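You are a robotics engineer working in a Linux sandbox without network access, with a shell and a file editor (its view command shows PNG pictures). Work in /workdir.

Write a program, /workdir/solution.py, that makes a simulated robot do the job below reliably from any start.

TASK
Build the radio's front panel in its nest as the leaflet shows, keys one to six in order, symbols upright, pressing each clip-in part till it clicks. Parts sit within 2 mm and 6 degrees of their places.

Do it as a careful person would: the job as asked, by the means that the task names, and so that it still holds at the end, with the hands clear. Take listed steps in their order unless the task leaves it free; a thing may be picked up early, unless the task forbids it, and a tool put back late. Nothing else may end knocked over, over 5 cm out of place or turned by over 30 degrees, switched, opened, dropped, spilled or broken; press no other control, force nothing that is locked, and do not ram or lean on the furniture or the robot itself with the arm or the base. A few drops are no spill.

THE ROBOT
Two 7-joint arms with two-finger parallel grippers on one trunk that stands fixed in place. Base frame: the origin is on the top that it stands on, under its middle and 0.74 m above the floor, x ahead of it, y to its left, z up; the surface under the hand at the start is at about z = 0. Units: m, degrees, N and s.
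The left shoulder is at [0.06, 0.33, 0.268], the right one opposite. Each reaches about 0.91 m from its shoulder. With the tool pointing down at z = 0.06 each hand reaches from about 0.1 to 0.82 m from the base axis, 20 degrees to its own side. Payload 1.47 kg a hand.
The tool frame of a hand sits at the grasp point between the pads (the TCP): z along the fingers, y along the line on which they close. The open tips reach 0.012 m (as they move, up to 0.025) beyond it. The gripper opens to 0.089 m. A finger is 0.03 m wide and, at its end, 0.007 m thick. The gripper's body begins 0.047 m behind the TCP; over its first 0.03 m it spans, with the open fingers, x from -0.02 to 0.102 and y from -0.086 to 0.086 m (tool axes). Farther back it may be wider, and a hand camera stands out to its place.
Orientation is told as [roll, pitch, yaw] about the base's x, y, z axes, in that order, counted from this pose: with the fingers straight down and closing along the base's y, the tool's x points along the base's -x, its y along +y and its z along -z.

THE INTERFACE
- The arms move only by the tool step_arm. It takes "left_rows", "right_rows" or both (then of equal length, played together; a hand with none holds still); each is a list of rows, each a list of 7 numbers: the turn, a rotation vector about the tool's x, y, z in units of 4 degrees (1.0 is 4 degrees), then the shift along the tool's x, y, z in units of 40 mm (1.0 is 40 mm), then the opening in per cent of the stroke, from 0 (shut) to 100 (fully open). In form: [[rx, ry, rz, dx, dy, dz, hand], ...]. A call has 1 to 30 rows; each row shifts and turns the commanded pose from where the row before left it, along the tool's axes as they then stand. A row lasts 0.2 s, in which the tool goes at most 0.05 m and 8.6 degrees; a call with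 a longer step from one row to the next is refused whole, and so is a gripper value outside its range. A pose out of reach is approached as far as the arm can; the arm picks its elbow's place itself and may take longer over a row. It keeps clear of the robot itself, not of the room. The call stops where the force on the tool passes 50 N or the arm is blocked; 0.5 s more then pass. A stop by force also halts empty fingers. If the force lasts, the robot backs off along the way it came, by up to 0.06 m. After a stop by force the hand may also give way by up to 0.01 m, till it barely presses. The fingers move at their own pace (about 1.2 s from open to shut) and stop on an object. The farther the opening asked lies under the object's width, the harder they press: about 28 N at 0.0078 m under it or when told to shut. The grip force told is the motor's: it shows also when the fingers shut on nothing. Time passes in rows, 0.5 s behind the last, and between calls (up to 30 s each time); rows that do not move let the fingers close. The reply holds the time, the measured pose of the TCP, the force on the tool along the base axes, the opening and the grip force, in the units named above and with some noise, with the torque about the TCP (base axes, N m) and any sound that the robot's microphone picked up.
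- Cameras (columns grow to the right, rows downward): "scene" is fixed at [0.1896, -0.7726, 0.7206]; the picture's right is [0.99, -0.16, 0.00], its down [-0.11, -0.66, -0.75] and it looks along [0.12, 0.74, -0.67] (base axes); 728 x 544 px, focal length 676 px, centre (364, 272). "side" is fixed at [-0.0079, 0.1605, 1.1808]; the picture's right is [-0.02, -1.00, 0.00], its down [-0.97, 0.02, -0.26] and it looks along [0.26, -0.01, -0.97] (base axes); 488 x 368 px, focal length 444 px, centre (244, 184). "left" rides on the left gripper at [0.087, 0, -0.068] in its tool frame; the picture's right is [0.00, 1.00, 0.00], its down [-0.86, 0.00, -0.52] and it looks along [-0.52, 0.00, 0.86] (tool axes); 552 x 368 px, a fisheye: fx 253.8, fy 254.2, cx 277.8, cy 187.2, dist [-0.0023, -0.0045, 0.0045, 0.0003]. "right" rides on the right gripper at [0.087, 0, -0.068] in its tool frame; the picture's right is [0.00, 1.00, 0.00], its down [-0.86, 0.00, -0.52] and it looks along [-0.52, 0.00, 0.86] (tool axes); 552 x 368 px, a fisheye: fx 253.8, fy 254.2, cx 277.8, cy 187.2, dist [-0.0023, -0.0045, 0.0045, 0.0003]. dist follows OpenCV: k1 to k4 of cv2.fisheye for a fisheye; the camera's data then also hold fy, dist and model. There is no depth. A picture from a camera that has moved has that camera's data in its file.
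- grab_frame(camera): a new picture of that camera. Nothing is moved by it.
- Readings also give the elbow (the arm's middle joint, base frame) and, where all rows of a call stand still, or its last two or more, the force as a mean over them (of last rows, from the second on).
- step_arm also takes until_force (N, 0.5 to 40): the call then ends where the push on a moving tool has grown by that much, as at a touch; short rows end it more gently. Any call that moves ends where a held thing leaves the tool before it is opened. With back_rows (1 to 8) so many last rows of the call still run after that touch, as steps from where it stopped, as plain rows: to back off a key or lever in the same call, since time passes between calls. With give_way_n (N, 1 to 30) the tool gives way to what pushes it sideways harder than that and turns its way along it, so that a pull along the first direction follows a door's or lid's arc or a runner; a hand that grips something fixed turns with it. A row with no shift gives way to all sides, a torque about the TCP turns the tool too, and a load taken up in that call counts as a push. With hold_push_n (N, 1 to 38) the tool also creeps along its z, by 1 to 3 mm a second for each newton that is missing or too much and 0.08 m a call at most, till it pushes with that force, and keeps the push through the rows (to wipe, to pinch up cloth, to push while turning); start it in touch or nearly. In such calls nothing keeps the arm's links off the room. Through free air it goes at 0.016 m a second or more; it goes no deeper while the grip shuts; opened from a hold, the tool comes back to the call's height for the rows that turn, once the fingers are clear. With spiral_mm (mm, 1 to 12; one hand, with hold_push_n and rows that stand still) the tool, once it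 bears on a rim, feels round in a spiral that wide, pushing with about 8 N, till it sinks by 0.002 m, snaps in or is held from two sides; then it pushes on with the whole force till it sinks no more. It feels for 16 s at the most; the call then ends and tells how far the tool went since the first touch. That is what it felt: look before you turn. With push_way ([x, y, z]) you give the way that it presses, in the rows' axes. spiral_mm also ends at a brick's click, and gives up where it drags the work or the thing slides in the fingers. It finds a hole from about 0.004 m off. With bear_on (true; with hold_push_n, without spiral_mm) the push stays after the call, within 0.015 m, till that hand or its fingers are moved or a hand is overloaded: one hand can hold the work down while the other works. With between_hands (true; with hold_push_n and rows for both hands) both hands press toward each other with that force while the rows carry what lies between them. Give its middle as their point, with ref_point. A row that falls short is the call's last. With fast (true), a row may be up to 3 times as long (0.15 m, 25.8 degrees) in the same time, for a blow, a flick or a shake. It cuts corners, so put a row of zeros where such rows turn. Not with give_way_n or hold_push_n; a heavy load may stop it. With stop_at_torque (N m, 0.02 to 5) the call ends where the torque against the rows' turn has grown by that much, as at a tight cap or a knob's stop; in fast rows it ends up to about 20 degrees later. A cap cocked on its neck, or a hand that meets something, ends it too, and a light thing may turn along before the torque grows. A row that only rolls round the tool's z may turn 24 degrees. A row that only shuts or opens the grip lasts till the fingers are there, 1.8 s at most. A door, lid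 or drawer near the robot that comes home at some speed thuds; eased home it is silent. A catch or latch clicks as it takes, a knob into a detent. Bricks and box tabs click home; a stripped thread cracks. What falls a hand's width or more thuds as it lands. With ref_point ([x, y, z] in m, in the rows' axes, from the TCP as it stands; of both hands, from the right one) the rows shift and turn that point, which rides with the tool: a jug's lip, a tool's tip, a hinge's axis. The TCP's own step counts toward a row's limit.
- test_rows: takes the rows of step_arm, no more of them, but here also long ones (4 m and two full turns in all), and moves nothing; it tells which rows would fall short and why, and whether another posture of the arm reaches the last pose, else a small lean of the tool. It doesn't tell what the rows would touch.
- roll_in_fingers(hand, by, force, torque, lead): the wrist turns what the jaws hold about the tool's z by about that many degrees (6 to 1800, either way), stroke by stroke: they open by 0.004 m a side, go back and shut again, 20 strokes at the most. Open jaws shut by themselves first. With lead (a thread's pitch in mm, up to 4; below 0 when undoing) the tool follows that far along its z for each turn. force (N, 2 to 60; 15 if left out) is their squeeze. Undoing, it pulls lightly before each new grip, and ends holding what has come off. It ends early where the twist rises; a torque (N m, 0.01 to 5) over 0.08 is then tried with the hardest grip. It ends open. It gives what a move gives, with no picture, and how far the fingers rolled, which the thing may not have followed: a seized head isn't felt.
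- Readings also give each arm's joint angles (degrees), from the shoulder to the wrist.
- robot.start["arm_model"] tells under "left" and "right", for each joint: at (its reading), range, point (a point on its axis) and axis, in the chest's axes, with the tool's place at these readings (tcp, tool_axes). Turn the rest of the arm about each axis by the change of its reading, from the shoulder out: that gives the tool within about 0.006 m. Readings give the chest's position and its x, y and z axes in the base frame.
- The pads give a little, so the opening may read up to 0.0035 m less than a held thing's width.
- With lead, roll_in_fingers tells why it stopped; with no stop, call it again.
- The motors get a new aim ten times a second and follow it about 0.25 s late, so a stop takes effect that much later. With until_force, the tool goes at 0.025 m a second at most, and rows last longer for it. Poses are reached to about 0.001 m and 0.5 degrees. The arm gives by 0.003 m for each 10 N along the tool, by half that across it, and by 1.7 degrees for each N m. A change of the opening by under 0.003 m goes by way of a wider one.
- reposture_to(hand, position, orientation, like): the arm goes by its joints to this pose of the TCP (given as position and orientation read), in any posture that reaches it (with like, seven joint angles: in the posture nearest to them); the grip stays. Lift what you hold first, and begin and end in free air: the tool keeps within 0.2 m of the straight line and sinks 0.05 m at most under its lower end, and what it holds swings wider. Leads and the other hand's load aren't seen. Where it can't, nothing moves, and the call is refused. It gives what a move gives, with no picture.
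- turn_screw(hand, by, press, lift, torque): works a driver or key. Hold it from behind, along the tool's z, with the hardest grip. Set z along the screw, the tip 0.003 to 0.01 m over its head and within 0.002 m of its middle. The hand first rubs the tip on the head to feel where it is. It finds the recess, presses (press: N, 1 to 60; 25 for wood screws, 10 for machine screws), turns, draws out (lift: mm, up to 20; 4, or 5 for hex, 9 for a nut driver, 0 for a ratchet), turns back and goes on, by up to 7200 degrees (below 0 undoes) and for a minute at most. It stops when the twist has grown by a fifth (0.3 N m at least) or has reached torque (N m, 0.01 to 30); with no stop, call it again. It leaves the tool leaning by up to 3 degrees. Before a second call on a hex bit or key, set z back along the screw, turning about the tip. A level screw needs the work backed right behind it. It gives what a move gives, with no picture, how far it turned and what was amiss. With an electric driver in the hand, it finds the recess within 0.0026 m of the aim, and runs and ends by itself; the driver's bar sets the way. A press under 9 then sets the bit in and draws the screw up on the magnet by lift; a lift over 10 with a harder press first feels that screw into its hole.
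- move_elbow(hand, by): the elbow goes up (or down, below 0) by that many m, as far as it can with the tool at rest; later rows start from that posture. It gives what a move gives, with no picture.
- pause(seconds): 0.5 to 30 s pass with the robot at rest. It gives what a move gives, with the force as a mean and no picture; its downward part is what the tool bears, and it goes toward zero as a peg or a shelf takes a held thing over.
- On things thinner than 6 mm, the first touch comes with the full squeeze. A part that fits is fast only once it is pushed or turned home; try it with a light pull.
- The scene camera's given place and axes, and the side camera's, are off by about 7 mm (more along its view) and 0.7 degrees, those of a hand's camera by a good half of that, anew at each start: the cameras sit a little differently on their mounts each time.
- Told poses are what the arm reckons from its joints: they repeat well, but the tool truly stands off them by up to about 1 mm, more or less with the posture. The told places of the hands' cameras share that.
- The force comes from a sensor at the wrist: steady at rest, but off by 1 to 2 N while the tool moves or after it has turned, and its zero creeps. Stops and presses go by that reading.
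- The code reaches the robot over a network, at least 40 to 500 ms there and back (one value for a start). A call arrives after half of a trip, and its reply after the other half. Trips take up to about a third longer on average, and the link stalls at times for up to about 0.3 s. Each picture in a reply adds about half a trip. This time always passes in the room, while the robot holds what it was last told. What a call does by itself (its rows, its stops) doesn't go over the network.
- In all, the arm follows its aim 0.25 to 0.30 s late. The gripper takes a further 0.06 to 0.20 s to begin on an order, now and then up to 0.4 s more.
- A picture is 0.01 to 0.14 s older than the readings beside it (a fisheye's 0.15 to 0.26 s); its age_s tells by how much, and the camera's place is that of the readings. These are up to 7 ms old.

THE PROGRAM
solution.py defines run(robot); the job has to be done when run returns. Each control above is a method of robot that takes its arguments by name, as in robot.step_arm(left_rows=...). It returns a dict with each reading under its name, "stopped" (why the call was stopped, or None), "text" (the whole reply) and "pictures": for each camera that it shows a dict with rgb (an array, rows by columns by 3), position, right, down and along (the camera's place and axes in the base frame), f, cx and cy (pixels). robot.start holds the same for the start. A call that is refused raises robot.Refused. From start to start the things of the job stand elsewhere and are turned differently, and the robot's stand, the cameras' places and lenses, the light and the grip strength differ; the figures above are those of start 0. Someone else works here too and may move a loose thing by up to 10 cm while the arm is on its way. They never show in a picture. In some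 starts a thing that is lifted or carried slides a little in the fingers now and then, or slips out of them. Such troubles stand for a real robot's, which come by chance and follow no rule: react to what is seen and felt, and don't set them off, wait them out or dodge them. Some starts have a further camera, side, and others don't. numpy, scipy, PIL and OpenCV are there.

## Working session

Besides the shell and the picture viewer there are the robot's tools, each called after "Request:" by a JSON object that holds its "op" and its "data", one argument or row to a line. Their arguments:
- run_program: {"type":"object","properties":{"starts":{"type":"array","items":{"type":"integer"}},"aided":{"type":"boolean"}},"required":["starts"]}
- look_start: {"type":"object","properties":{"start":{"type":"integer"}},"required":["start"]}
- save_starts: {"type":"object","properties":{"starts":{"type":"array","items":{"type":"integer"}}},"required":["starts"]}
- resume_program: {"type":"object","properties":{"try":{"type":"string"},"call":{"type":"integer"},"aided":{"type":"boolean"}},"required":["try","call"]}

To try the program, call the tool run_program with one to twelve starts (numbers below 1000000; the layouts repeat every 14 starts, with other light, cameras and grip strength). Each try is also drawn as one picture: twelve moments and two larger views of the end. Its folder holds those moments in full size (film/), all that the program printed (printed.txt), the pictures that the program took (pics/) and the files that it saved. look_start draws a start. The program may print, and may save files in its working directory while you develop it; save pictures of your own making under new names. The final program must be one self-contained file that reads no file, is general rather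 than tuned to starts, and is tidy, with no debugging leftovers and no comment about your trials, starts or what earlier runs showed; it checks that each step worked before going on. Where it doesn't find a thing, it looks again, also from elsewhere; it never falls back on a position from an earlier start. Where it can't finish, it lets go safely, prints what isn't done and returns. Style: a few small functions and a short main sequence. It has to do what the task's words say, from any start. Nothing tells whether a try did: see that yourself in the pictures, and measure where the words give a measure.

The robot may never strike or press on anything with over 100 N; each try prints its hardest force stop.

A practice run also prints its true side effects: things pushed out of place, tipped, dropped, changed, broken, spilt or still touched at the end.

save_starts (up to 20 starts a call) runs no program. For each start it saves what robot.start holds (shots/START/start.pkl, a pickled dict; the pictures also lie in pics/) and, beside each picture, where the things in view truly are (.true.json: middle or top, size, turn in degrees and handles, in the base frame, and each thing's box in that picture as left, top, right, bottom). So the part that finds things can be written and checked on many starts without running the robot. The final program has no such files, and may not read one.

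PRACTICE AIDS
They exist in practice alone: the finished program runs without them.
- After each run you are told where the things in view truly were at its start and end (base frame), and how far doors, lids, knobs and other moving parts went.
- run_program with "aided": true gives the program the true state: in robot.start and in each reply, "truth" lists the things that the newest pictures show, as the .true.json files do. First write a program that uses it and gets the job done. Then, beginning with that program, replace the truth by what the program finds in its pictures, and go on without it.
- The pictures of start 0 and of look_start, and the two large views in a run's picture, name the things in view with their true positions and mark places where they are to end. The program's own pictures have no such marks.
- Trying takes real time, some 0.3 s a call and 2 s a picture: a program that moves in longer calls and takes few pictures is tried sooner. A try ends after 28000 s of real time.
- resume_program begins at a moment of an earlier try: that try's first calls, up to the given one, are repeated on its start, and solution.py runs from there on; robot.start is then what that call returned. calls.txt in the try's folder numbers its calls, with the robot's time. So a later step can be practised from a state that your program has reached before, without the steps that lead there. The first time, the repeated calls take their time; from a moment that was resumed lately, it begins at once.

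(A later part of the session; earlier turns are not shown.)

```bash
cd /workdir && cat src/c_*.py
```

```text
# ---------------------------------------------------------------- pictures

CAMERA = np.array([[0, -0.8557, -0.5175, 0.0865], [1, 0, 0, 0], [0, -0.5175, 0.8557, -0.068], [0, 0, 0, 1]])
MARGIN = 0.012  # of bare bench that is expected around a thing


def ramp(x, low, high):
    return np.clip((x - low) / (high - low), 0, 1)


def tints(rgb):
    """How much lighter, bluer and greener than the bench a colour is."""
    r, g, b = np.moveaxis(np.log((np.maximum(rgb, 0) + 12) / (BENCH + 12)), -1, 0)
    return (r + g + b) / 3, b - r, g - (r + b) / 2


def features(rgb):
    """Per pixel: not bench, light or dark, red or blue, green.  All are zero on the bench."""
    light, blue, green = tints(rgb)
    unlike = ramp(norm([blue, 2 * green, 0.6 * (light - np.clip(light, -0.35, 0))], axis=0), 0.17, 0.37)
    kinds = [np.ones_like(light), 0.9 * ramp(light, -0.6, 0.1) - 0.45,
             ramp(-blue, 0.8, 1.3) - ramp(blue - 2 * green, 0, 0.3), ramp(green, 0.1, 0.3)]
    return np.float32(np.stack(kinds, -1) * unlike[..., None])


def balanced(rgb):
    """The picture with its colour cast and shading taken out, so that the bench has its own colour."""
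    soft = cv2.GaussianBlur(rgb, (0, 0), 1.5)
    colour = BENCH
    for blue_limit, green_limit in ((0.3, 0.12), (0.2, 0.07)):
        light, blue, green = tints(soft * BENCH / colour)
        bench = (abs(blue) < blue_limit) & (abs(green) < green_limit) & (light > -0.6)
        if bench.any():
            colour = np.median(soft[bench], 0)
    sums = np.dstack([soft * bench[..., None], bench])
    sums = cv2.blur(cv2.blur(sums, (55, 55)), (55, 55))
    return rgb * BENCH * (sums[..., 3:] + 0.03) / (sums[..., :3] + 0.03 * colour)


def sample(image, pixels, how=cv2.INTER_LINEAR):
    return cv2.remap(image, np.float32(pixels), None, how)


class View:
    """A picture from a hand's camera, and where it was taken."""

    def __init__(self, picture, tool, mount, gap, body):
        self.rgb = balanced(np.float32(picture["rgb"]))
        self.features = features(cv2.GaussianBlur(self.rgb, (0, 0), 0.6))
        self.focal = np.array([picture["f"], picture["fy"]])
        self.centre = np.array([picture["cx"], picture["cy"]]) - 0.4
        self.bend = np.r_[picture["dist"][::-1], 1]
        self.tool, self.mount, self.body = tool, mount, body
        self.hand = [(finger_shape(gap), tool)]

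    @property
    def camera(self):
        return self.tool @ self.mount

    @property
    def eye(self):
        return self.camera[:3, 3]

    def lens(self, points):
        """Pixels of points given in the camera's frame."""
        radius = norm(points[..., :2], axis=-1, keepdims=True) + 1e-12
        angle = np.arctan2(radius, points[..., 2:])
        return self.centre + self.focal * points[..., :2] / radius * angle * np.polyval(self.bend, angle ** 2)

    def project(self, points):
        return self.lens(apply(inv(self.camera), points))

    def rays(self, pixels):
        """Directions of pixels in the camera's frame."""
        flat = (pixels - self.centre) / self.focal
        angle = radius = norm(flat, axis=-1, keepdims=True) + 1e-12
        for _ in range(4):
            angle = radius / np.polyval(self.bend, angle ** 2)
        return np.concatenate([flat / radius * np.sin(angle), np.cos(angle)], -1)

    def inside(self, pixels):
        size = np.array(self.rgb.shape[1::-1])
        return ((pixels > 4) & (pixels < size - 5)).all(-1) & (norm(pixels - self.centre, axis=-1) < 0.475 * size[0])

    def sees(self, points, scene=()):
        """Which points are in the picture, on a line to the bench that misses the robot and the scene."""
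        seen = self.inside(self.project(points))
        rays = points[seen] - self.eye
        rays *= -self.eye[2] / rays[:, 2:]
        free, lengths = trace([*self.hand, *scene], self.eye, rays)[0] > 1, np.sum(rays ** 2, 1)
        for centre, radius in zip(self.body[:, :3] - self.eye, self.body[:, 3]):
            nearest = np.clip(rays @ centre / lengths, 0, 1)
            free &= nearest * (nearest * lengths - 2 * rays @ centre) + centre @ centre > radius ** 2
        seen[seen] = free
        return seen

    def edges(self, shape, T, reach, scene=()):
        """Where the edges of a shape, at T in the camera's frame, are found within reach pixels."""
        points, ways = np.vstack([prism.edges for prism in shape]).swapaxes(0, 1)
        shown = self.inside(self.lens(apply(T, points)))
        points, ways = points[shown], ways[shown]
        pixels = self.lens(apply(T, points))
        across = (self.lens(apply(T, points + 1e-5 * ways)) - pixels)[:, ::-1] * [-1, 1]
        across /= norm(across, axis=1, keepdims=True) + 1e-12
        beside = pixels[:, None] + np.c_[[-1.5, -0.03, 0.03, 1.5]] * across[:, None]
        scene = [(shape, T)] + [(s, inv(self.camera) @ place) for s, place in (*self.hand, *scene)]
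        depth, colour = trace(scene, np.zeros(3), self.rays(beside.reshape(-1, 2)))
        jumps = np.diff(colour.reshape(-1, 4, 3), axis=1)
        sizes = norm(jumps, axis=2)
        plain = (sizes[:, 1] > 25) & (sizes[:, 0] + sizes[:, 2] < 1)
        plain &= depth.reshape(-1, 4)[:, 1:3].min(1) > norm(apply(T, points), axis=1) - 0.5 * MM
        points, pixels, across = points[plain], pixels[plain], across[plain]
        offset, strength = self.steepest(pixels, across, jumps[plain, 1] / sizes[plain, 1:2], reach)
        return points, pixels + offset[:, None] * across, across, ramp(strength, 3, 20)

    def steepest(self, pixels, across, contrast, reach):
        """Where, on a short line through each pixel, the colour changes fastest in the expected way."""
        if not len(pixels):
            return np.zeros(0), np.zeros(0)
        steps = np.arange(-reach - 0.5, reach + 0.51, 0.25)
        colours = sample(self.rgb, pixels[:, None] + steps[:, None] * across[:, None], cv2.INTER_CUBIC)
        profile = np.einsum("nsc,nc->ns", colours, contrast)
        slope = profile[:, 4:] - profile[:, :-4]
        best = slope[:, 1:-1].argmax(1) + 1
        before, peak, after = (slope[np.arange(len(best)), best + k] for k in (-1, 0, 1))
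        offset = steps[best + 2] + 0.125 * np.clip((before - after) / (before - 2 * peak + after - 1e-6), -1, 1)
        bleed = 0.25 * np.sign(contrast.sum(1))  # light bleeds into the darker side
        return offset + bleed, np.where(peak >= np.maximum(before, after), peak, 0)


def fit_edges(views, shape, place, spread, reaches, scene=(), start=0):
    """The numbers x, each about as large as its spread, that lay the shape's edges on those seen.

    place(x) gives the shape's pose in each view's camera frame.  The share of edges found is returned too.
    """
    def misfit(x):
        return np.concatenate([np.sum((view.lens(apply(T, points)) - pixels) * across, 1)
                               for view, T, (points, pixels, across, _) in zip(views, place(x * spread), found)])

    x, unit = start / (spread + 1e-12), np.eye(len(spread))
    for reach in reaches:
        found = [view.edges(shape, T, reach, scene) for view, T in zip(views, place(x * spread))]
        strength = np.concatenate([edges[3] for edges in found])
        before = error = misfit(x)
        J = np.transpose([misfit(x + 1e-3 * e) - before for e in unit]) / 1e-3
        for power in (1, 1, 2, 2, 2, 2):
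            weight = 4 * strength / (1 + (4 * error / reach) ** 2) ** power
            step = -np.linalg.solve(J.T @ (J * weight[:, None]) + unit, J.T @ (weight * before) + x)
            error = before + J @ step
        x = x + step
    return x * spread, np.sum((abs(error) < 0.8) & (strength > 0)) / (len(error) + 3)


def refine(views, shape, T, spread, reaches=(5, 5, 4, 3, 2, 1.5), scene=()):
    """The pose near T whose edges fit the views.  spread: mm and degrees along and about the base's axes."""
    def moved(x):
        return pose(*T[:3, 3]) @ twist(x) @ pose(*-T[:3, 3]) @ T

    x, share = fit_edges(views, shape, lambda x: [inv(view.camera) @ moved(x) for view in views],
                         np.r_[np.multiply(spread[:3], MM), np.radians(spread[3:])], reaches, scene)
    return moved(x), share


def patch(frame, half, cell):
    """A square of points in the frame's x-y plane, as rows (y) by columns (x)."""
    steps = cell * np.arange(-round(half / cell), round(half / cell) + 1)
    return apply(frame, np.stack(np.meshgrid(steps, steps, [0]), -1)[:, :, 0])


def likeness(seen, known, shape, T, points, eye):
    """How well, from 0 to 1, each window of the seen features looks like the shape as it shows on the points from eye."""
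    drawn = features(trace([(shape, T)], eye, (points - eye).reshape(-1, 3))[1].reshape(points.shape))
    margin = np.ones([2 * round(MARGIN / norm(points[0, 1] - points[0, 0])) + 1] * 2)
    counts = cv2.dilate(np.float32(drawn[..., 0] > 0), margin) * ~np.isnan(drawn[..., 0])
    drawn, seen = np.nan_to_num(drawn), seen * known[..., None]
    power = np.sum(drawn ** 2, -1)
    both = cv2.matchTemplate(np.dstack([np.sum(seen ** 2, -1), known]), np.dstack([counts, 0.8 * power]), cv2.TM_CCORR)
    return 2 * cv2.matchTemplate(seen, drawn, cv2.TM_CCORR) / (both + 0.2 * power.sum())


def match(view, shape, poses, middle, radius, cell, scene=()):
    """The best fit, within radius of middle, of the shape in any of the poses (given about x = y = 0)."""
    places, window = patch(pose(*middle), radius, cell), patch(pose(*middle), 1.1 * extent(shape) + MARGIN, cell)
    points = patch(pose(*middle), cell * (len(places) // 2 + len(window) // 2), cell)
    seen, known = sample(view.features, view.project(points)), view.sees(points, scene)
    scores = np.array([likeness(seen, known, shape, pose(*middle[:2]) @ T, window, view.eye) for T in poses])
    best, row, column = np.unravel_index(scores.argmax(), scores.shape)
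    return pose(*places[row, column, :2]) @ poses[best], scores.max()


def evidence(view, shape, points, scene):
    """From -1 to 1, how much better the shape's colours explain what is seen on the points than the scene does."""
    seen = sample(view.features, view.project(points))
    drawn = features(trace(scene, view.eye, (points - view.eye).reshape(-1, 3))[1].reshape(points.shape))
    unlike = np.min([norm(seen - features(np.float32(prism.top)), axis=-1) for prism in shape], 0)
    return np.float32(np.nan_to_num(ramp(norm(seen - drawn, axis=-1), 0.2, 0.8) - ramp(unlike, 0.3, 0.9)) * view.sees(points))


def mismatch(view, shape, T):
    """How far the colours seen on the shape are from its own."""
    points = apply(T, outline(shape)[::3] * [[[0.3]], [[0.6]], [[0.9]]])
    depth, colour = trace([(shape, T)], view.eye, (points - view.eye).reshape(-1, 3))
    errors = norm(sample(view.features, view.project(points)).reshape(-1, 4) - features(colour), axis=1)
    return np.mean(np.nan_to_num(errors, nan=0.3) * (depth < np.inf) * view.sees(points).ravel())


def hunt(views, part, frame, spans, scene, random):
    """Rough poses, within spans of the frame's origin, that lay the part on what the views show of its colours.

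    Random poses are bred for this; the best is given with its like-shaped turns, and how well it does from -1 to 1.
    """
    def lookup(image, points):
        return sample(image, points[..., :2] / cell + len(image) // 2)

    def cover(points):
        return np.mean([lookup(image, eye + (points - eye) * eye[2] / (eye[2] - points[..., 2:])).mean(1)
                        for image, eye in zip(images, eyes)], 0)

    cell = np.clip((max(spans) + extent(part.shape)) / 100, 0.0007, 0.002)
    plane = patch(frame, max(spans) + extent(part.shape) + 0.02, cell)
    ground = np.float32(heights(scene, plane) - frame[2, 3])
    images = [evidence(view, part.shape, plane, scene) for view in views]
    eyes = apply(inv(frame), [view.eye for view in views])
    spots = grid(*(np.linspace(-0.46, 0.46, 6 + side // 12) * side for side in part.size[:2]), [0]) * MM
    spots[:, 2] = heights([(part.shape, np.eye(4))], spots)
    spots = np.vstack([spots[spots[:, 2] > 0] * (1, 1, level) for level in (0.05, 0.95)]) - part.middle
    # The genes: x, y, height over the ground, yaw, pitch, roll, face.
    low, high = np.array([*np.negative(spans), 0, -360, -45, -45, 0]), np.array([*spans, 0.02, 360, 45, 45, 5.99])
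    genes = random.uniform(low, high, (4000, 7)) * [1, 1, 0.5, 0.5, 0.2, 0.2, 1]
    for spread in np.geomspace(1, 0.08, 14):
        turns = Rotation.from_euler("ZYX", genes[:, 3:6], degrees=True).as_matrix() @ FACES[np.int32(genes[:, 6]), :3, :3]
        places = genes[:, None, :3] * [1, 1, 0]
        points = spots @ turns.swapaxes(1, 2)
        places[:, 0, 2] = (lookup(ground, points + places) - points[..., 2]).max(1) + genes[:, 2]
        scores = cover(points + places) - 3 * genes[:, 2] - 0.002 * norm(genes[:, 4:6], axis=1)
        best, genes = scores.argmax(), genes[np.argsort(-scores)[:50]]
        steps = random.normal(size=(500, 7)) * [0.008, 0.008, 0.005, 20, 12, 12, 0] * spread
        genes = np.vstack([genes, np.clip(np.repeat(genes, 10, 0) + steps, low, high)])
    T = pose(*places[best, 0])
    T[:3, :3] = turns[best]
    variants = np.array([T @ pose(yaw=yaw) @ face for yaw in (0, 90, 180, 270) for face in FACES])
    covers = cover(np.array([apply(variant, spots) for variant in variants]))
    return frame @ variants[covers > covers[0] - 0.2] @ pose(*-part.middle), covers[0]


def read_symbol(view, T, parts):
    """Guesses, best first, of which key stands at T: how well its symbol fits, the key and its pose."""
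    def detail(image):
        return image - cv2.GaussianBlur(image, (0, 0), 9)

    guesses = []
    for yaw in (0, 90, 180, 270):
        top = patch(T @ pose(z=0.019, yaw=yaw), 0.0075, 0.0001)
        seen = detail(cv2.GaussianBlur(sample(view.rgb, view.project(top), cv2.INTER_CUBIC).mean(-1), (0, 0), 2))
        for part in parts:
            drawn = np.zeros((151, 151), np.float32)
            cv2.polylines(drawn, [np.int32(np.reshape(stroke, (-1, 2)) + 75.5) for stroke in part.symbol], False, 1, 15)
            scores = cv2.matchTemplate(seen[10:-10, 10:-10], detail(cv2.GaussianBlur(drawn, (0, 0), 5))[28:-28, 28:-28], cv2.TM_CCOEFF_NORMED)
            _, score, _, at = cv2.minMaxLoc(scores)
            guesses.append((score, part, T @ pose(yaw=yaw) @ pose(*np.subtract(at, 18) * 0.0001)))
    return sorted(guesses, key=lambda guess: -guess[0])
```

```bash
cd /workdir && cat src/d_*.py src/e_*.py
```

```text
# ---------------------------------------------------------------- the robot's body

# Balls that cover the left arm in the SQUARE posture: link, place from the shoulder, radius.
SQUARE = np.array([0.0, 0, 0, 90, 0, 90, 0])
ARM_BALLS = np.array([
    (1, 0, -40, 0, 52), (1, 0, -75, 0, 55), (1, 0, -80, 60, 48), (1, 0, -70, 120, 50), (1, 0, -10, 125, 50),
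    (1, 0, 0, 180, 48), (2, 0, 25, 215, 66), (2, 15, 75, 250, 46), (2, 52, 85, 293, 50), (3, 52, 30, 293, 48),
    (3, 60, -10, 300, 68), (3, 100, 0, 345, 48), (3, 150, 0, 370, 46), (4, 205, 0, 370, 44),
    (4, 255, 10, 370, 42), (4, 300, 45, 370, 34), (4, 345, 65, 370, 36), (4, 395, 55, 370, 45),
    (5, 395, 0, 370, 48), (5, 435, 0, 370, 48), (5, 471, 0, 365, 48), (5, 471, 0, 320, 42), (5, 471, 0, 280, 42)])
HAND_BALLS = [(0, 0, -120, 40), (0, 0, -90, 38), (0, 25, -70, 30), (0, -25, -70, 30), (-38, 0, -100, 27),
              (93, 0, -81, 22), (65, 0, -108, 14)]
TRUNK_BALLS = ([(0, 0, z, 52) for z in (5, 35)] + [(x, 0, 100, 36) for x in range(-85, 0, 27)]
               + [(x, y, 92, 17) for x in (18, 38, 58) for y in (-12, 12)]
               + [(-8 - 7.2 * i, 0, 110 + 33 * i, 28) for i in range(20)])


def hand_balls(gap):
    """Balls that cover a hand, in the tool frame."""
    y, z = gap / 2 / MM, fingertip(gap) / MM
    finger = [(x, y + 3.5, z - 4, 4) for x in (-12, -6, 0, 6, 12)]
    finger += [(x, y + 7, z - up, 8) for x in (-9, 0, 9) for up in (20, 33)]
    finger += [(0, y + 20, z - 52, 20), (0, 0.8 * y + 30, z - 72, 22)]
    return np.vstack([HAND_BALLS, finger, np.multiply(finger, [1, -1, 1, 1])]) * MM


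def ball_gaps(moving, fixed):
    """Each moving ball's least distance from the fixed ones."""
    fixed = fixed.reshape(-1, 4)
    gaps = (cdist(moving[..., :3].reshape(-1, 3), fixed[:, :3]) - fixed[:, 3]).min(1)
    return gaps.reshape(moving.shape[:-1]) - moving[..., 3]


class Chain:
    """The kinematics of one arm.  The methods take many postures (rows of joint angles) at once."""

    def __init__(self, start, side):
        model = start["arm_model"][side]
        chest, self.tool = pose(*start["chest position"]), pose(*model["tcp"])
        chest[:3, :3], self.tool[:3, :3] = np.transpose(start["chest axes"]), np.transpose(model["tool_axes"])
        self.tool = chest @ self.tool
        self.at, self.range = np.array(model["at"]), np.array(model["range"])
        self.point = apply(chest, model["point"])
        self.axis = model["axis"] @ chest[:3, :3].T / norm(model["axis"], axis=1, keepdims=True)
        self.shoulder, self.outward = self.point[0], np.sign(self.point[0, 1])
        centres = self.shoulder + ARM_BALLS[:, 1:4] * [1, self.outward, 1] * MM
        self.centres = self.carry(inv(self.frames(SQUARE))[:, ARM_BALLS[:, 0]], centres)[0]
        self.column = np.array([(*self.shoulder[:2], z, 0.052 if z else 0.068)
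                                for z in np.linspace(0, self.shoulder[2], 11)])

    @staticmethod
    def carry(frames, points):
        return (frames[..., :3, :3] @ points[..., None])[..., 0] + frames[..., :3, 3]

    def frames(self, q):
        """How each link has moved from the posture that the model was given in."""
        angles = np.radians(np.atleast_2d(q) - self.at)[..., None, None]
        K = np.cross(np.eye(3), self.axis[:, None])
        F = np.tile(np.eye(4), (len(angles), 7, 1, 1))
        F[..., :3, :3] += np.sin(angles) * K + (1 - np.cos(angles)) * (K @ K)
        F[..., :3, 3] = self.point - self.carry(F, self.point)
        for i in range(1, 7):
            F[:, i] = F[:, i - 1] @ F[:, i]
        return F

    def poses(self, q):
        return self.frames(q)[:, 6] @ self.tool

    def balls(self, q, hand):
        """Balls (x, y, z, radius) that cover the arm, followed by those of the hand."""
        F = self.frames(q)
        centres = np.hstack([self.carry(F[:, ARM_BALLS[:, 0]], self.centres),
                             self.carry(F[:, 6:] @ self.tool, hand[:, :3])])
        return np.dstack([centres, np.tile(np.r_[ARM_BALLS[:, 4] * MM, hand[:, 3]], (len(F), 1))])

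    def guess(self, targets, swivel=0):
        """Postures with the elbow up that face the targets, the upper arm turned by swivel."""
        facing, sign = heading(targets[:, :3, 3] - self.shoulder), np.sign(self.axis[0, 2])
        q = np.tile([0.0, 0, 0, 110, 0, 70, 0], (len(targets), 1))
        q[:, 0], q[:, 2] = sign * facing - swivel, swivel
        q[:, 6] = -sign * wrap(heading(targets[:, :3, 1]) + 90 - facing)
        return q

    def solve(self, targets, q):
        """The postures near q that reach the targets, and which of them do so within the joints' ranges."""
        q = np.array(np.broadcast_to(q, (len(targets), 7)))
        todo = np.arange(len(q))
        for _ in range(30):
            F = self.frames(q[todo])
            now = F[:, 6] @ self.tool
            error = np.c_[targets[todo, :3, 3] - now[:, :3, 3], 0.2 * rotvec(targets[todo] @ inv(now))]
            axes = (F[..., :3, :3] @ self.axis[..., None])[..., 0]
            Jt = np.dstack([np.cross(axes, now[:, None, :3, 3] - self.carry(F, self.point)), 0.2 * axes])
            step = np.degrees(Jt @ np.linalg.solve(Jt.swapaxes(1, 2) @ Jt + 1e-4 * np.eye(6), error[..., None]))[..., 0]
            q[todo] += step * 25 / np.maximum(abs(step).max(1, keepdims=True), 25)
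            todo = todo[norm(error, axis=1) > 3e-4]
            if not len(todo):
                break
        middle = self.range.mean(1)
        q = wrap(q - middle) + middle
        reached = (abs(q - middle) < np.ptp(self.range, axis=1) / 2 - 5).all(1)
        reached[todo] = False
        return q, reached


# ---------------------------------------------------------------- moving

class Trouble(Exception):
    """A step did not go as planned."""


class NoWay(Trouble):
    """An arm can't get to where it is wanted."""


def seconds(a, b):
    """About how long an arm takes from one posture to another."""
    return norm((a - b) * [1, 1, 1, 1, 1, 1, 0.7], axis=-1) / 50


class Arm:
    """One arm: its readings, the room around it, and its moves."""

    def __init__(self, cell, side):
        self.cell, self.side = cell, side
        self.chain = Chain(cell.state, side)
        self.aim, self.opening = self.tool, self.gap  # what it was last told
        self.mount, self.nest, self.load = CAMERA, None, []
        self.refused, self.barred = [], []  # hops that the robot would not make, and postures that it did not get to
        places = grid(range(-150, 151, 30), (0.22, 0.35, 0.5), (0.13, 0.25, 0.38))
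        around = np.array([pose(*self.chain.shoulder[:2], z, azimuth * self.chain.outward) @ pose(radius, yaw=180) @ DOWN
                           for azimuth, radius, z in places])
        q, reached = self.chain.solve(around, self.chain.guess(around))
        self.stations, self.berths = q[reached], q[reached & (places[:, 0] >= -60)]

    def reading(self, name):
        return self.cell.state[f"{self.side}_{name}"]

    @property
    def tool(self):
        turned = Rotation.from_euler("xyz", self.reading("orientation"), degrees=True)
        return twist([*self.reading("position"), *turned.as_rotvec()]) @ DOWN

    @property
    def gap(self):
        return self.reading("finger_gap")

    @property
    def joints(self):
        return np.array(self.reading("joint angles"))

    @property
    def other(self):
        return next(arm for arm in self.cell.arms if arm is not self)

    def call(self, control, **arguments):
        """Work one of the robot's controls.  Tells why it was stopped, if it was."""
        reply = self.cell.state = getattr(self.cell.robot, control)(**arguments)
        self.cell.sounds += str(reply.get("heard") or "")
        stopped = reply["stopped"] or ""
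        if len(self.load) and (self.gap < self.opening + 0.0008 or "left the tool" in stopped):
            for place in np.linspace(self.tool[:3, 3], self.aim[:3, 3], 8):
                self.cell.map.forget(place, 0.15)
            self.aim, self.load, self.cell.mislaid = self.tool, [], True
            self.grip(self.opening + 0.015)
            raise Trouble("it is not in the fingers")
        return stopped

    def carry(self, part, tool):
        """Reckon from now on with this part in the hand.  tool: its pose in the part's frame."""
        spots = grid(*(np.linspace(5 - side / 2, side / 2 - 5, side // 30 + 2) for side in part.size[:2]), [10]) * MM
        self.load, self.cell.mislaid = np.c_[apply(inv(tool), spots), np.full(len(spots), 0.01)], False

    def balls(self, q=None):
        return self.chain.balls(self.joints if q is None else q, np.vstack([hand_balls(self.gap), *self.load]))

    def clearance(self, balls, boxes, *others):
        """Per posture, the room to spare: to the rest of the robot, then to each box."""
        upper, lower = balls[:, :6, None], balls[:, None, 15:]
        itself = (norm(upper[..., :3] - lower[..., :3], axis=-1) - upper[..., 3] - lower[..., 3]).min((1, 2))
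        body = [itself, ball_gaps(balls[:, 5:], self.cell.stand).min(1), *(ball_gaps(balls, o).min(1) for o in others)]
        return np.transpose([np.min(body, 0) - 0.014, *(box_gaps(balls, box).min(1) for box in boxes)])

    def waypoints(self, goal):
        """Postures that may lie on the way to goal: over the straight line, and all round the shoulder."""
        q = np.linspace(self.joints, goal, 5)
        line = self.chain.poses(q)
        line[:, :3, 3] = np.linspace(line[0, :3, 3], line[-1, :3, 3], 5)
        q, reached = self.chain.solve(np.vstack([pose(z=z) @ line for z in (0.01, 0.04, 0.12)]), np.tile(q, (3, 1)))
        return np.vstack([q[reached], *(np.c_[self.stations[:, :6], np.full(len(self.stations), roll)]
                                        for roll in (self.joints[6], goal[6]))])

    def route(self, goal):
        """The quickest chain of postures to goal that keeps clear of everything and of hops that were refused."""
        def room(q):
            return self.clearance(self.balls(q), self.cell.airspace, other)

        @functools.cache
        def passable(i, j):
            a, b = nodes[[i, j]]
            q = np.linspace(a, b, int(abs(b - a).max() / 2) + 3)
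            path, spare = self.chain.poses(q)[:, :3, 3], room(q)
            return ((spare > np.minimum(spare[0], 0) - 0.003).all()
                    and norm(path - np.linspace(path[0], path[-1], len(q)), axis=1).max() < 0.14
                    and path[:, 2].min() > path[[0, -1], 2].min() - 0.04
                    and all(seconds(a, c) + seconds(b, d) > 0.1 for c, d in self.refused))

        other, between = self.other.balls(), self.waypoints(goal)
        nodes = np.vstack([self.joints, goal, between[room(between).min(1) > 0]])
        cost = 1 + seconds(nodes[:, None], nodes)
        for _ in range(600 if room(goal).min() > -0.003 else 0):
            time, onward = dijkstra(cost, indices=1, return_predecessors=True)
            if time[0] == np.inf:
                break
            chain = [0]
            while chain[-1] != 1:
                chain.append(onward[chain[-1]])
            blocked = [hop for hop in zip(chain, chain[1:]) if not passable(*hop)]
            if not blocked:
                return nodes[chain[1:]]
            for i, j in blocked:
                cost[i, j] = cost[j, i] = np.inf
        note("no route", self.side, self.joints, goal, room(goal).min())
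        raise NoWay

    def travel(self, goal, tool):
        """Go through free air to a posture, and there to exactly this pose of the tool."""
        for _ in range(3):
            route = self.route(goal)
            try:
                for q, T in zip(route, [*self.chain.poses(route)[:-1], tool]):
                    angles = Rotation.from_matrix((T @ DOWN)[:3, :3]).as_euler("xyz", degrees=True)
                    stopped = self.call("reposture_to", hand=self.side, position=T[:3, 3].tolist(),
                                        orientation=angles.tolist(), like=q.tolist())
                    self.aim = self.tool if stopped else T
                    if stopped:
                        raise Trouble(f"the {self.side} arm was stopped on its way")
                return
            except self.cell.robot.Refused:
                self.refused.append((self.joints, q))
        raise NoWay

    def give_way(self, needed):
        """Park where these balls have room, unless they have it already."""
        q = np.vstack([self.berths + np.eye(7)[6] * roll for roll in (-120, 0, 120)])
        q = np.vstack([self.joints, q[self.clearance(self.balls(q), self.cell.airspace, self.other.balls()).min(1) > 0.02]])
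        crowding = np.exp(-np.maximum(ball_gaps(self.balls(q), needed), 0) / 0.02).sum(1)
        ranks = np.argsort(30 * crowding + seconds(q, q[0]) + 2 * (np.arange(len(q)) > 0))
        for best in itertools.takewhile(bool, ranks[:4]):
            with suppress(NoWay):
                return self.travel(q[best], self.chain.poses(q[best])[0])

    def go(self, postures, tool):
        """Travel to the first of the postures, with the other arm out of the way of them all."""
        self.other.give_way(self.balls(np.vstack([np.linspace(self.joints, postures[0], 4)[1:-1], postures])))
        if self.clearance(self.balls(postures), [], self.other.balls()).min() < 0:
            note("crowded", self.side, postures[0])
            raise NoWay
        self.travel(postures[0], tool)

    def step(self, rows, **options):
        percent = min(100.0, 100 * self.opening / STROKE)
        return self.call("step_arm", **{f"{self.side}_rows": [[*map(float, row), percent] for row in rows]}, **options)

    def slide(self, target, pace=0.02, **options):
        """Move the tool straight to a pose, by pace in each row.  Tells why it stopped early, if it did."""
        change = inv(self.aim) @ target
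        spin, shift = rotvec(change), change[:3, 3]
        count = min(30, 1 + int(max(norm(shift) / pace, norm(spin) / 0.12)))
        stopped = self.step([np.r_[np.degrees(spin) / 4, Rotation.from_rotvec(-spin * i / count).apply(shift) / 0.04] / count
                             for i in range(count)], **options)
        self.aim = self.tool if stopped else target
        return stopped

    def rise(self, height):
        self.slide(pose(z=height) @ self.aim, 0.014)

    def push(self, depth, force, pace=0.001):
        """Go down by depth at most, till the tool meets this force.  Tells whether it met it."""
        start = self.aim
        stopped = self.slide(pose(z=-depth) @ start, pace, until_force=force)
        if "row's line" in stopped:
            self.aim = pose(z=self.tool[2, 3] - start[2, 3]) @ start
        return bool(stopped)

    def rub(self, rows, **options):
        """Play rows in which the tool finds its own height, and go on from where it ends."""
        self.step(rows, **options)
        self.aim = pose(*self.tool[:3, 3] - self.aim[:3, 3]) @ self.aim

    def grip(self, opening):
        self.opening = float(opening)
        self.step(np.zeros((1, 6)))

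    def picture(self):
        self.call("pause", seconds=0.5)
        picture = self.cell.robot.grab_frame(camera=self.side)["pictures"][self.side]
        body = np.vstack([self.cell.stand, self.balls()[0, :len(ARM_BALLS)], *self.other.balls()])
        return View(picture, self.tool, self.mount, self.gap, body)
```

```bash
cd /workdir && cat src/f_*.py src/g_*.py
```

```text
# ---------------------------------------------------------------- the workplace

CARRY = 0.072  # height of a carried part's underside
CLEAR = 0.1    # height of the TCP with the fingers clear of the work
# Boxes that the arms keep out of, as two corners in the nest's frame.
FURNITURE = [((-2, -2, -1), (2, 2, 0)), ((-2, 0.43, -1), (2, 2, 2)), ((-2, -2, -1), (-0.82, 2, 2)),
             ((-2, -2, -1), (-0.58, -0.12, 2)), ((0.62, -2, -1), (2, 2, 0.15)),
             ((-0.138, -0.083, -1), (0.138, 0.083, 0.012)), ((-0.138, -0.067, -1), (0.138, 0.067, 0.02))]
OVER_PARTS = [((-2, -2, -1), (2, 2, 0.035)), ((-0.145, -0.085, -1), (0.145, 0.085, 0.065))]
LEAFLET_BOX = ((-0.22, -0.02, -0.16), (0.22, 0.325, 0.008))
ANY_LEAFLET = ((-0.45, -0.02, -0.25), (0.45, 0.33, 0))


class Map:
    """The bench top, pieced together from the best picture of each place."""

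    CELL = 0.003

    def __init__(self, nest):
        self.points = patch(nest @ pose(y=0.05, z=0.01), 0.594, self.CELL)[69:-69]
        self.features = np.zeros((*self.points.shape[:2], 4), np.float32)
        self.quality = np.zeros(self.points.shape[:2])
        self.views = np.full(self.points.shape[:2], None)
        self.focus = nest[:3, 3]

    def distance(self, place):
        return norm(self.points[..., :2] - place[:2], axis=-1)

    def add(self, view, scene):
        offset = view.eye - self.points
        quality = offset[..., 2] ** 3 / norm(offset, axis=-1) ** 4
        better = quality > np.maximum(0.8 * self.quality, 0.55)
        better[better] = view.sees(self.points[better], scene)
        self.features[better] = sample(view.features, view.project(self.points))[better]
        self.quality[better], self.views[better] = quality[better], view

    def forget(self, place, radius):
        near = self.distance(place) < radius
        self.features[near], self.quality[near], self.focus = 0, 0, place

    def dismiss(self, place):
        """Count a place as looked for, even if no picture shows it."""
        self.quality[(self.distance(place) < 0.05) & (self.quality == 0)] = 0.01

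    def hints(self, shape, poses):
        """Places that look somewhat like the shape, each with the view that shows it."""
        window = patch(pose(z=0.01), extent(shape) + MARGIN, self.CELL)
        rim = len(window) // 2
        seen, known = np.pad(self.features, ((rim,), (rim,), (0,))), np.pad(self.quality > 0.1, rim)
        scores = np.max([likeness(seen, known, shape, T, window, np.array([0, 0, 9.0])) for T in poses], 0)
        scores *= self.quality > 0.1
        for _ in range(10):
            best = np.unravel_index(scores.argmax(), scores.shape)
            if scores[best] > 0.5:
                yield self.points[best], self.views[best]
            scores[self.distance(self.points[best]) < extent(shape) + 0.012] = 0

    def clearings(self, radius):
        """Places with about this much bare bench around them, and by how much they lack it."""
        bare = np.uint8((self.quality > 0.1) & (cv2.blur(self.features[..., 0], (3, 3)) < 0.4))
        lack = np.maximum(radius - self.CELL * cv2.distanceTransform(np.pad(bare, 1), cv2.DIST_L2, 5)[1:-1:12, 1:-1:12], 0)
        best = np.argsort(lack + 0.03 * self.distance(np.array([0.35, 0]))[::12, ::12], axis=None)[:40]
        return self.points[::12, ::12].reshape(-1, 3)[best], lack.flat[best]

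    def blank(self):
        """How much around the place that is most worth a look is unseen, from 0 to 1, and that place."""
        unseen = np.float32(self.quality == 0)
        worth = cv2.GaussianBlur(unseen, (0, 0), 30, borderType=cv2.BORDER_CONSTANT) * cv2.erode(unseen, np.ones((5, 5)))
        best = np.unravel_index((worth / (0.15 + self.distance(self.focus))).argmax(), worth.shape)
        return worth[best], self.points[best]


class Cell:
    """The robot at its bench, and what it knows of it."""

    def __init__(self, robot):
        self.robot, self.state, self.sounds = robot, robot.start, ""
        self.arms = [Arm(self, side) for side in ("left", "right")]
        self.stand = np.vstack([np.array(TRUNK_BALLS) * MM, *(arm.chain.column for arm in self.arms)])
        self.random = np.random.default_rng(0)
        # Of the part in work: failed attempts, whether it may be lying on the nest, and whether it may have tumbled.
        self.setbacks, self.mislaid, self.fallen = 0, False, False
        self.nest, self.map, self.scene, self.built, self.solids, self.airspace = None, None, [], [], [], []

    def furnish(self, nest, leaflet=None):
        """Set out what stands on the bench.  A leaflet that has not been seen may be anywhere behind the nest."""
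        self.nest, self.map = nest, Map(nest)
        self.scene, self.built = [(NEST_OUTLINE, nest)], [(NEST, nest)]
        self.solids = [(nest, *box) for box in FURNITURE]
        if leaflet is None:
            self.solids.append((nest @ pose(y=0.15) @ LEAFLET_LEAN, *ANY_LEAFLET))
        else:
            self.solids.append((leaflet, *LEAFLET_BOX))
            self.scene.append((LEAFLET_OUTLINE, leaflet))
        self.airspace = self.solids + [(nest, *box) for box in OVER_PARTS]
        self.map.quality[heights(self.scene, self.map.points) > 0.01] = 0.01

    def reach(self, tools, costs, opening, arms, drop=0.0):
        """Ways to bring a hand down onto one of the tool poses, the cheapest first: (arm, index, postures)."""
        ways, hand = [], hand_balls(opening)
        for arm, swivel in itertools.product(arms, (0, -30, 30)):
            above, reached = arm.chain.solve(pose(z=drop) @ tools, arm.chain.guess(tools, swivel))
            there, lowered = arm.chain.solve(tools, above)
            high, low = arm.chain.balls(above, hand), arm.chain.balls(there, hand)
            spare_high, spare_low = arm.clearance(high, self.airspace), arm.clearance(low, self.solids)
            cost = (costs + seconds(arm.joints, above) + abs(swivel) / 15 + self.random.uniform(0, 0.5, len(tools))
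                    + 4 * ramp(np.minimum(spare_high[:, 0], spare_low[:, 0]), 0.035, 0)
                    + sum(8 * (abs(above - q)[:, :4].max(1) < 15) for q in arm.barred)
                    + 30 * ramp(ball_gaps(high, arm.other.chain.column[-1]).min(1), 0.13, 0.05)
                    + 2 * ramp(spare_low[:, -1], 0.015, 0) + 3 * ramp(there[:, 3], 60, 30)
                    + 3 * (ball_gaps(low, arm.other.balls()).min(1) < 0.03))
            free = reached & lowered & (spare_high.min(1) > 0) & (spare_low.min(1) > 0)
            ways += [(cost[i], arm, i, np.array([above[i], there[i]])) for i in np.flatnonzero(free)]
        return [way[1:] for way in sorted(ways, key=lambda way: way[0])]

    def approach(self, ways, tools):
        """Take the first of the ways that proves to be open.  Gives its arm and index."""
        tried = []
        fresh = (way for way in ways if all(abs(way[2][0] - q).max() > 15 for q in tried))
        for arm, index, postures in itertools.islice(fresh, 8):
            with suppress(NoWay):
                arm.go(postures, tools[index])
                return arm, index
            tried.append(postures[0])
            arm.barred.append(postures[0])
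        raise NoWay("no hand can get there")

    def look(self, target, distance, toward=(0, 0, 1), arms=None):
        """Take a picture of a point from about this distance and direction, and add it to the map."""
        choices = grid(range(0, 360, 20), (0, 16, 32, -16, -28), (1, 1.3, 1.8))
        sight = np.array([-0.276, 0, 0.961])  # from the camera past the fingers, in the tool frame
        tools = np.array([pose(*target, yaw) @ turn(pitch=pitch) @ DOWN @ pose(*-CAMERA[:3, 3] - far * distance * sight)
                          for yaw, pitch, far in choices])
        astray = np.degrees(np.arccos(np.clip(-tools[:, :3, :3] @ sight @ toward / norm(toward), -1, 1)))
        costs = (astray / 10) ** 2 + abs(choices[:, 1]) / 16 + 10 * (choices[:, 2] - 1)
        arms = arms or self.arms
        arm, _ = self.approach(self.reach(tools, costs, max(arm.gap for arm in arms), arms), tools)
        view = arm.picture()
        self.map.add(view, self.scene)
        return view


# ---------------------------------------------------------------- finding things

ON_BENCH, FREE = (3, 3, 0, 0, 0, 15), (3, 3, 3, 8, 8, 8)  # how a found pose may still be off: mm and degrees


def spot_nest(view):
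    """The nest's pose, found by its green board, and how well it fits the picture."""
    green = cv2.morphologyEx(np.uint8(view.features[..., 3] > 0.5), cv2.MORPH_CLOSE, np.ones((7, 7)))
    _, _, stats, centres = cv2.connectedComponentsWithStats(green)
    fits = [(None, 0)]
    for i in 1 + np.argsort(-stats[1:, cv2.CC_STAT_AREA])[:2]:
        ray = view.camera[:3, :3] @ view.rays(centres[i])
        if ray[2] < -0.3 and stats[i, cv2.CC_STAT_AREA] > 500:
            middle = view.eye + ray * (0.022 - view.eye[2]) / ray[2]
            fits.append(match(view, NEST, [pose(yaw=yaw) for yaw in range(0, 360, 6)], middle, 0.08, 0.004))
    return max(fits, key=lambda fit: fit[1])


def find_nest(cell):
    """Look for the nest from where the hands are, then from higher up and with the cameras turned."""
    for yaw in (0, -40, 80, 40, -160):
        for arm in cell.arms if yaw else ():
            arm.slide(pose(-0.02, 0, 0.03) @ arm.tool @ pose(yaw=yaw), until_force=8)
        views = [arm.picture() for arm in cell.arms]
        (nest, score), view = max(zip(map(spot_nest, views), views), key=lambda fit: fit[0][1])
        note("nest", nest, score)
        if score > 0.79:
            return max((refine([view], NEST, nest @ pose(yaw=yaw), (10, 10, 0, 0, 0, 5), (6, 4, 3, 2))
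                        for yaw in (0, 180)), key=lambda fit: fit[1])[0]
    raise Trouble("the nest is not to be seen")


def survey(cell, frame, distance):
    """Views of a place from four sides."""
    return [cell.look(frame[:3, 3], distance, frame[:3, :3] @ (x, y, 1.3)) for x, y in ((1, 0), (0, 1), (-1, 0), (0, -1))]


def calibrate(cell, arm):
    """Find, from four sides, both where the nest is for this arm and how its camera sits on the hand."""
    def nest(x):
        return cell.nest @ twist([x[0], x[1], 0, 0, 0, x[2]])

    views = []
    for distance in (0.19, 0.24):
        views += [cell.look(apply(cell.nest, (0.06 * x, 0, 0.025)), distance, cell.nest[:3, :3] @ (x, y, 5), [arm])
                  for x, y in ((1, 1), (-1, 1), (-1, -1), (1, -1))]
        seen = np.array([match(view, NEST, [pose(yaw=heading(cell.nest[:3, 0]))], cell.nest[:3, 3], 0.03, 0.003)[0][:3, 3] for view in views])
        shift = np.mean([(seen.mean(0) - at) @ view.camera[:3, :3] for at, view in zip(seen, views)], 0)
        x, share = fit_edges(views, NEST, lambda x: [inv(view.camera @ twist(x[3:])) @ nest(x) for view in views],
                             np.array([0.02, 0.02, 0.05, 0.004, 0.004, 0.007, 0.009, 0.009, 0.009]), (8, 6, 5, 4, 3, 2, 1.5),
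                             start=np.r_[apply(inv(cell.nest), seen.mean(0)), shift, 0, 0, 0])
        note("calibrate " + arm.side, nest(x), x[3:] * 1000, share)
        if share > 0.6:
            arm.nest, arm.mount = nest(x), arm.mount @ twist(x[3:])
            return
    raise Trouble("the nest does not look as it should")


def find_leaflet(cell):
    """The pose of the leaflet's face, by its lower edge, or None."""
    poses = [pose(yaw=heading(cell.nest[:3, 0]) + yaw) @ LEAFLET_LEAN for yaw in np.arange(-21, 22, 1.5)]
    for x in (0, -0.15, 0.15):
        foot = apply(cell.nest, (x, 0.22, 0))
        leaflet, score = match(cell.look(foot, 0.4, cell.nest[:3, :3] @ (0, -0.55, 1)), LEAFLET, poses, foot, 0.2, 0.004)
        note("leaflet", inv(cell.nest) @ leaflet, score)
        if score > 0.8:
            return leaflet
    return None


def glance(cell, view, part, at):
    """The pose near this place at which the view looks most like the part, and how much so, from 0 to 1."""
    size = extent(part.shape)
    fineness = np.clip(size / 25, 0.001, 0.004)
    return match(view, part.shape, part.poses(fineness), at, 0.012 + 0.15 * size, fineness, cell.scene)


def locate(cell, view, part, T):
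    """The exact pose near T, and the share of the part's edges that are found there."""
    return max((refine([view], part.shape, T @ pose(yaw=yaw), ON_BENCH, scene=cell.scene)
                for yaw in (range(0, 180, 30) if part.symbol else (0, 180))), key=lambda fit: fit[1])


def read_key(view, part, T):
    """How well this key's symbol fits the key at T, how well any other does, and its pose."""
    guesses = read_symbol(view, T, [key for key in PARTS if key.shape is part.shape])
    mine = next(guess for guess in guesses if guess[1] is part)
    return mine[0], next(guess[0] for guess in guesses if guess is not mine), mine[2]


def best_guess(cell, part, visited):
    """How well the pictures so far show the part where it most likely is, and that place."""
    guesses = [(0, None)]
    for at, view in cell.map.hints(part.shape, part.poses(0.005)):
        T, score = glance(cell, view, part, at)
        if part.symbol and score > 0.5:
            mine, rival, _ = read_key(view, part, locate(cell, view, part, T)[0])
            note("    symbol", mine, rival)
            legible = ramp(max(mine, rival), 0.5, 0.85)
            score += legible * (0.1 + np.clip(4 * (mine - rival), -0.4, 0.3))
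        note("    examine", T, score)
        if all(norm(T[:2, 3] - place[:2]) > 0.008 + 0.4 * extent(part.shape) for place in visited):
            guesses.append((score, apply(T, part.middle)))
        if guesses[-1][0] > (1.1 if part.symbol else 0.85):
            break
    return max(guesses, key=lambda guess: guess[0])


def study(cell, part, rough):
    """Look from all sides at what lies about at this pose.  Gives the part's pose, however it lies, and a view, or None."""
    def judged(T):
        T, share = refine(views, part.shape, T, FREE, scene=cell.built)
        view = max(views, key=lambda view: (view.eye - T[:3, 3]) @ T[:3, 2] / norm(view.eye - T[:3, 3]))
        mine, rival, read = read_key(view, part, T) if part.symbol and tilt(T) < 110 else (0, 0, T)
        looks = 0.4 * ramp(max(mine, rival), 0.5, 0.9) - np.mean([mismatch(view, part.shape, T) for view in views])
        note("    variant", T, share, mine, rival, looks)
        return share + looks + 0.05 * T[2, 2], share, mine, rival, read if mine > 0.7 else T, view

    frame = pose(*apply(rough, part.middle), heading(rough[:3, abs(rough[2, :3]).argmin()]))
    views = survey(cell, frame, 0.12 + 0.7 * extent(part.shape))
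    poses, cover = hunt(views, part, frame, [0.008 + 0.15 * extent(part.shape)] * 2, cell.built, cell.random)
    _, share, mine, rival, T, view = max(map(judged, poses), key=lambda verdict: verdict[0])
    note(" study", T @ pose(*part.middle), cover, share, mine, rival, part=part)
    if cover + 2 * share > 1.3 and not (part.symbol and tilt(T) < 45 and mine < max(0.7, rival - 0.04)):
        return T, view
    return None


def search_nest(cell, part):
    """Look whether the part has fallen on the nest.  Gives its pose and a view, or None."""
    frame = cell.nest @ pose(z=0.03)
    poses, cover = hunt(survey(cell, frame, 0.26), part, frame, (0.14, 0.085), cell.built, cell.random)
    note(" nest search", poses[0] @ pose(*part.middle), cover, part=part)
    return study(cell, part, poses[0]) if cover > 0.2 else None


def inspect(cell, part, at):
    """Look closely at a place.  Gives the part's pose there and a view of it, or None."""
    cell.map.forget(at, extent(part.shape) + 0.005)
    view = cell.look(at, 0.12 + 0.6 * extent(part.shape))
    T, score = glance(cell, view, part, at)
    T, share = locate(cell, view, part, T)
    mine, rival, T = read_key(view, part, T) if part.symbol else (1, 0, T)
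    note(" close", T, score, share, mine, rival, part=part)
    if score < (0.55 if cell.fallen else 0.7) or rival > max(0.78, mine + 0.04):
        return None
    if 2 * score + share > 2.2 and mine > 0.78 and part.shape is not GUIDE and tilt(T) < 1 and not cell.fallen:
        return T, view
    return study(cell, part, T)


def find(cell, part):
    """The part's pose, and a close view that shows it."""
    cell.fallen |= cell.mislaid
    if cell.mislaid and (found := search_nest(cell, part)):
        return found
    visited, cell.mislaid = [], False
    for _ in range(25):
        (score, at), (unseen, blank) = best_guess(cell, part, visited), cell.map.blank()
        note(" guess", score, at, unseen, blank)
        with suppress(NoWay):
            if score > 0.55 + min(0.4 * unseen, 0.2) or (at is not None and not unseen):
                visited.append(at)
                if found := inspect(cell, part, at):
                    return found
            elif unseen:
                cell.map.dismiss(blank)
                cell.look(blank, 0.33)
            else:
                break
    cell.map.forget(cell.nest[:3, 3], np.inf)
    cell.mislaid = True
    raise Trouble("it is not to be seen")
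```

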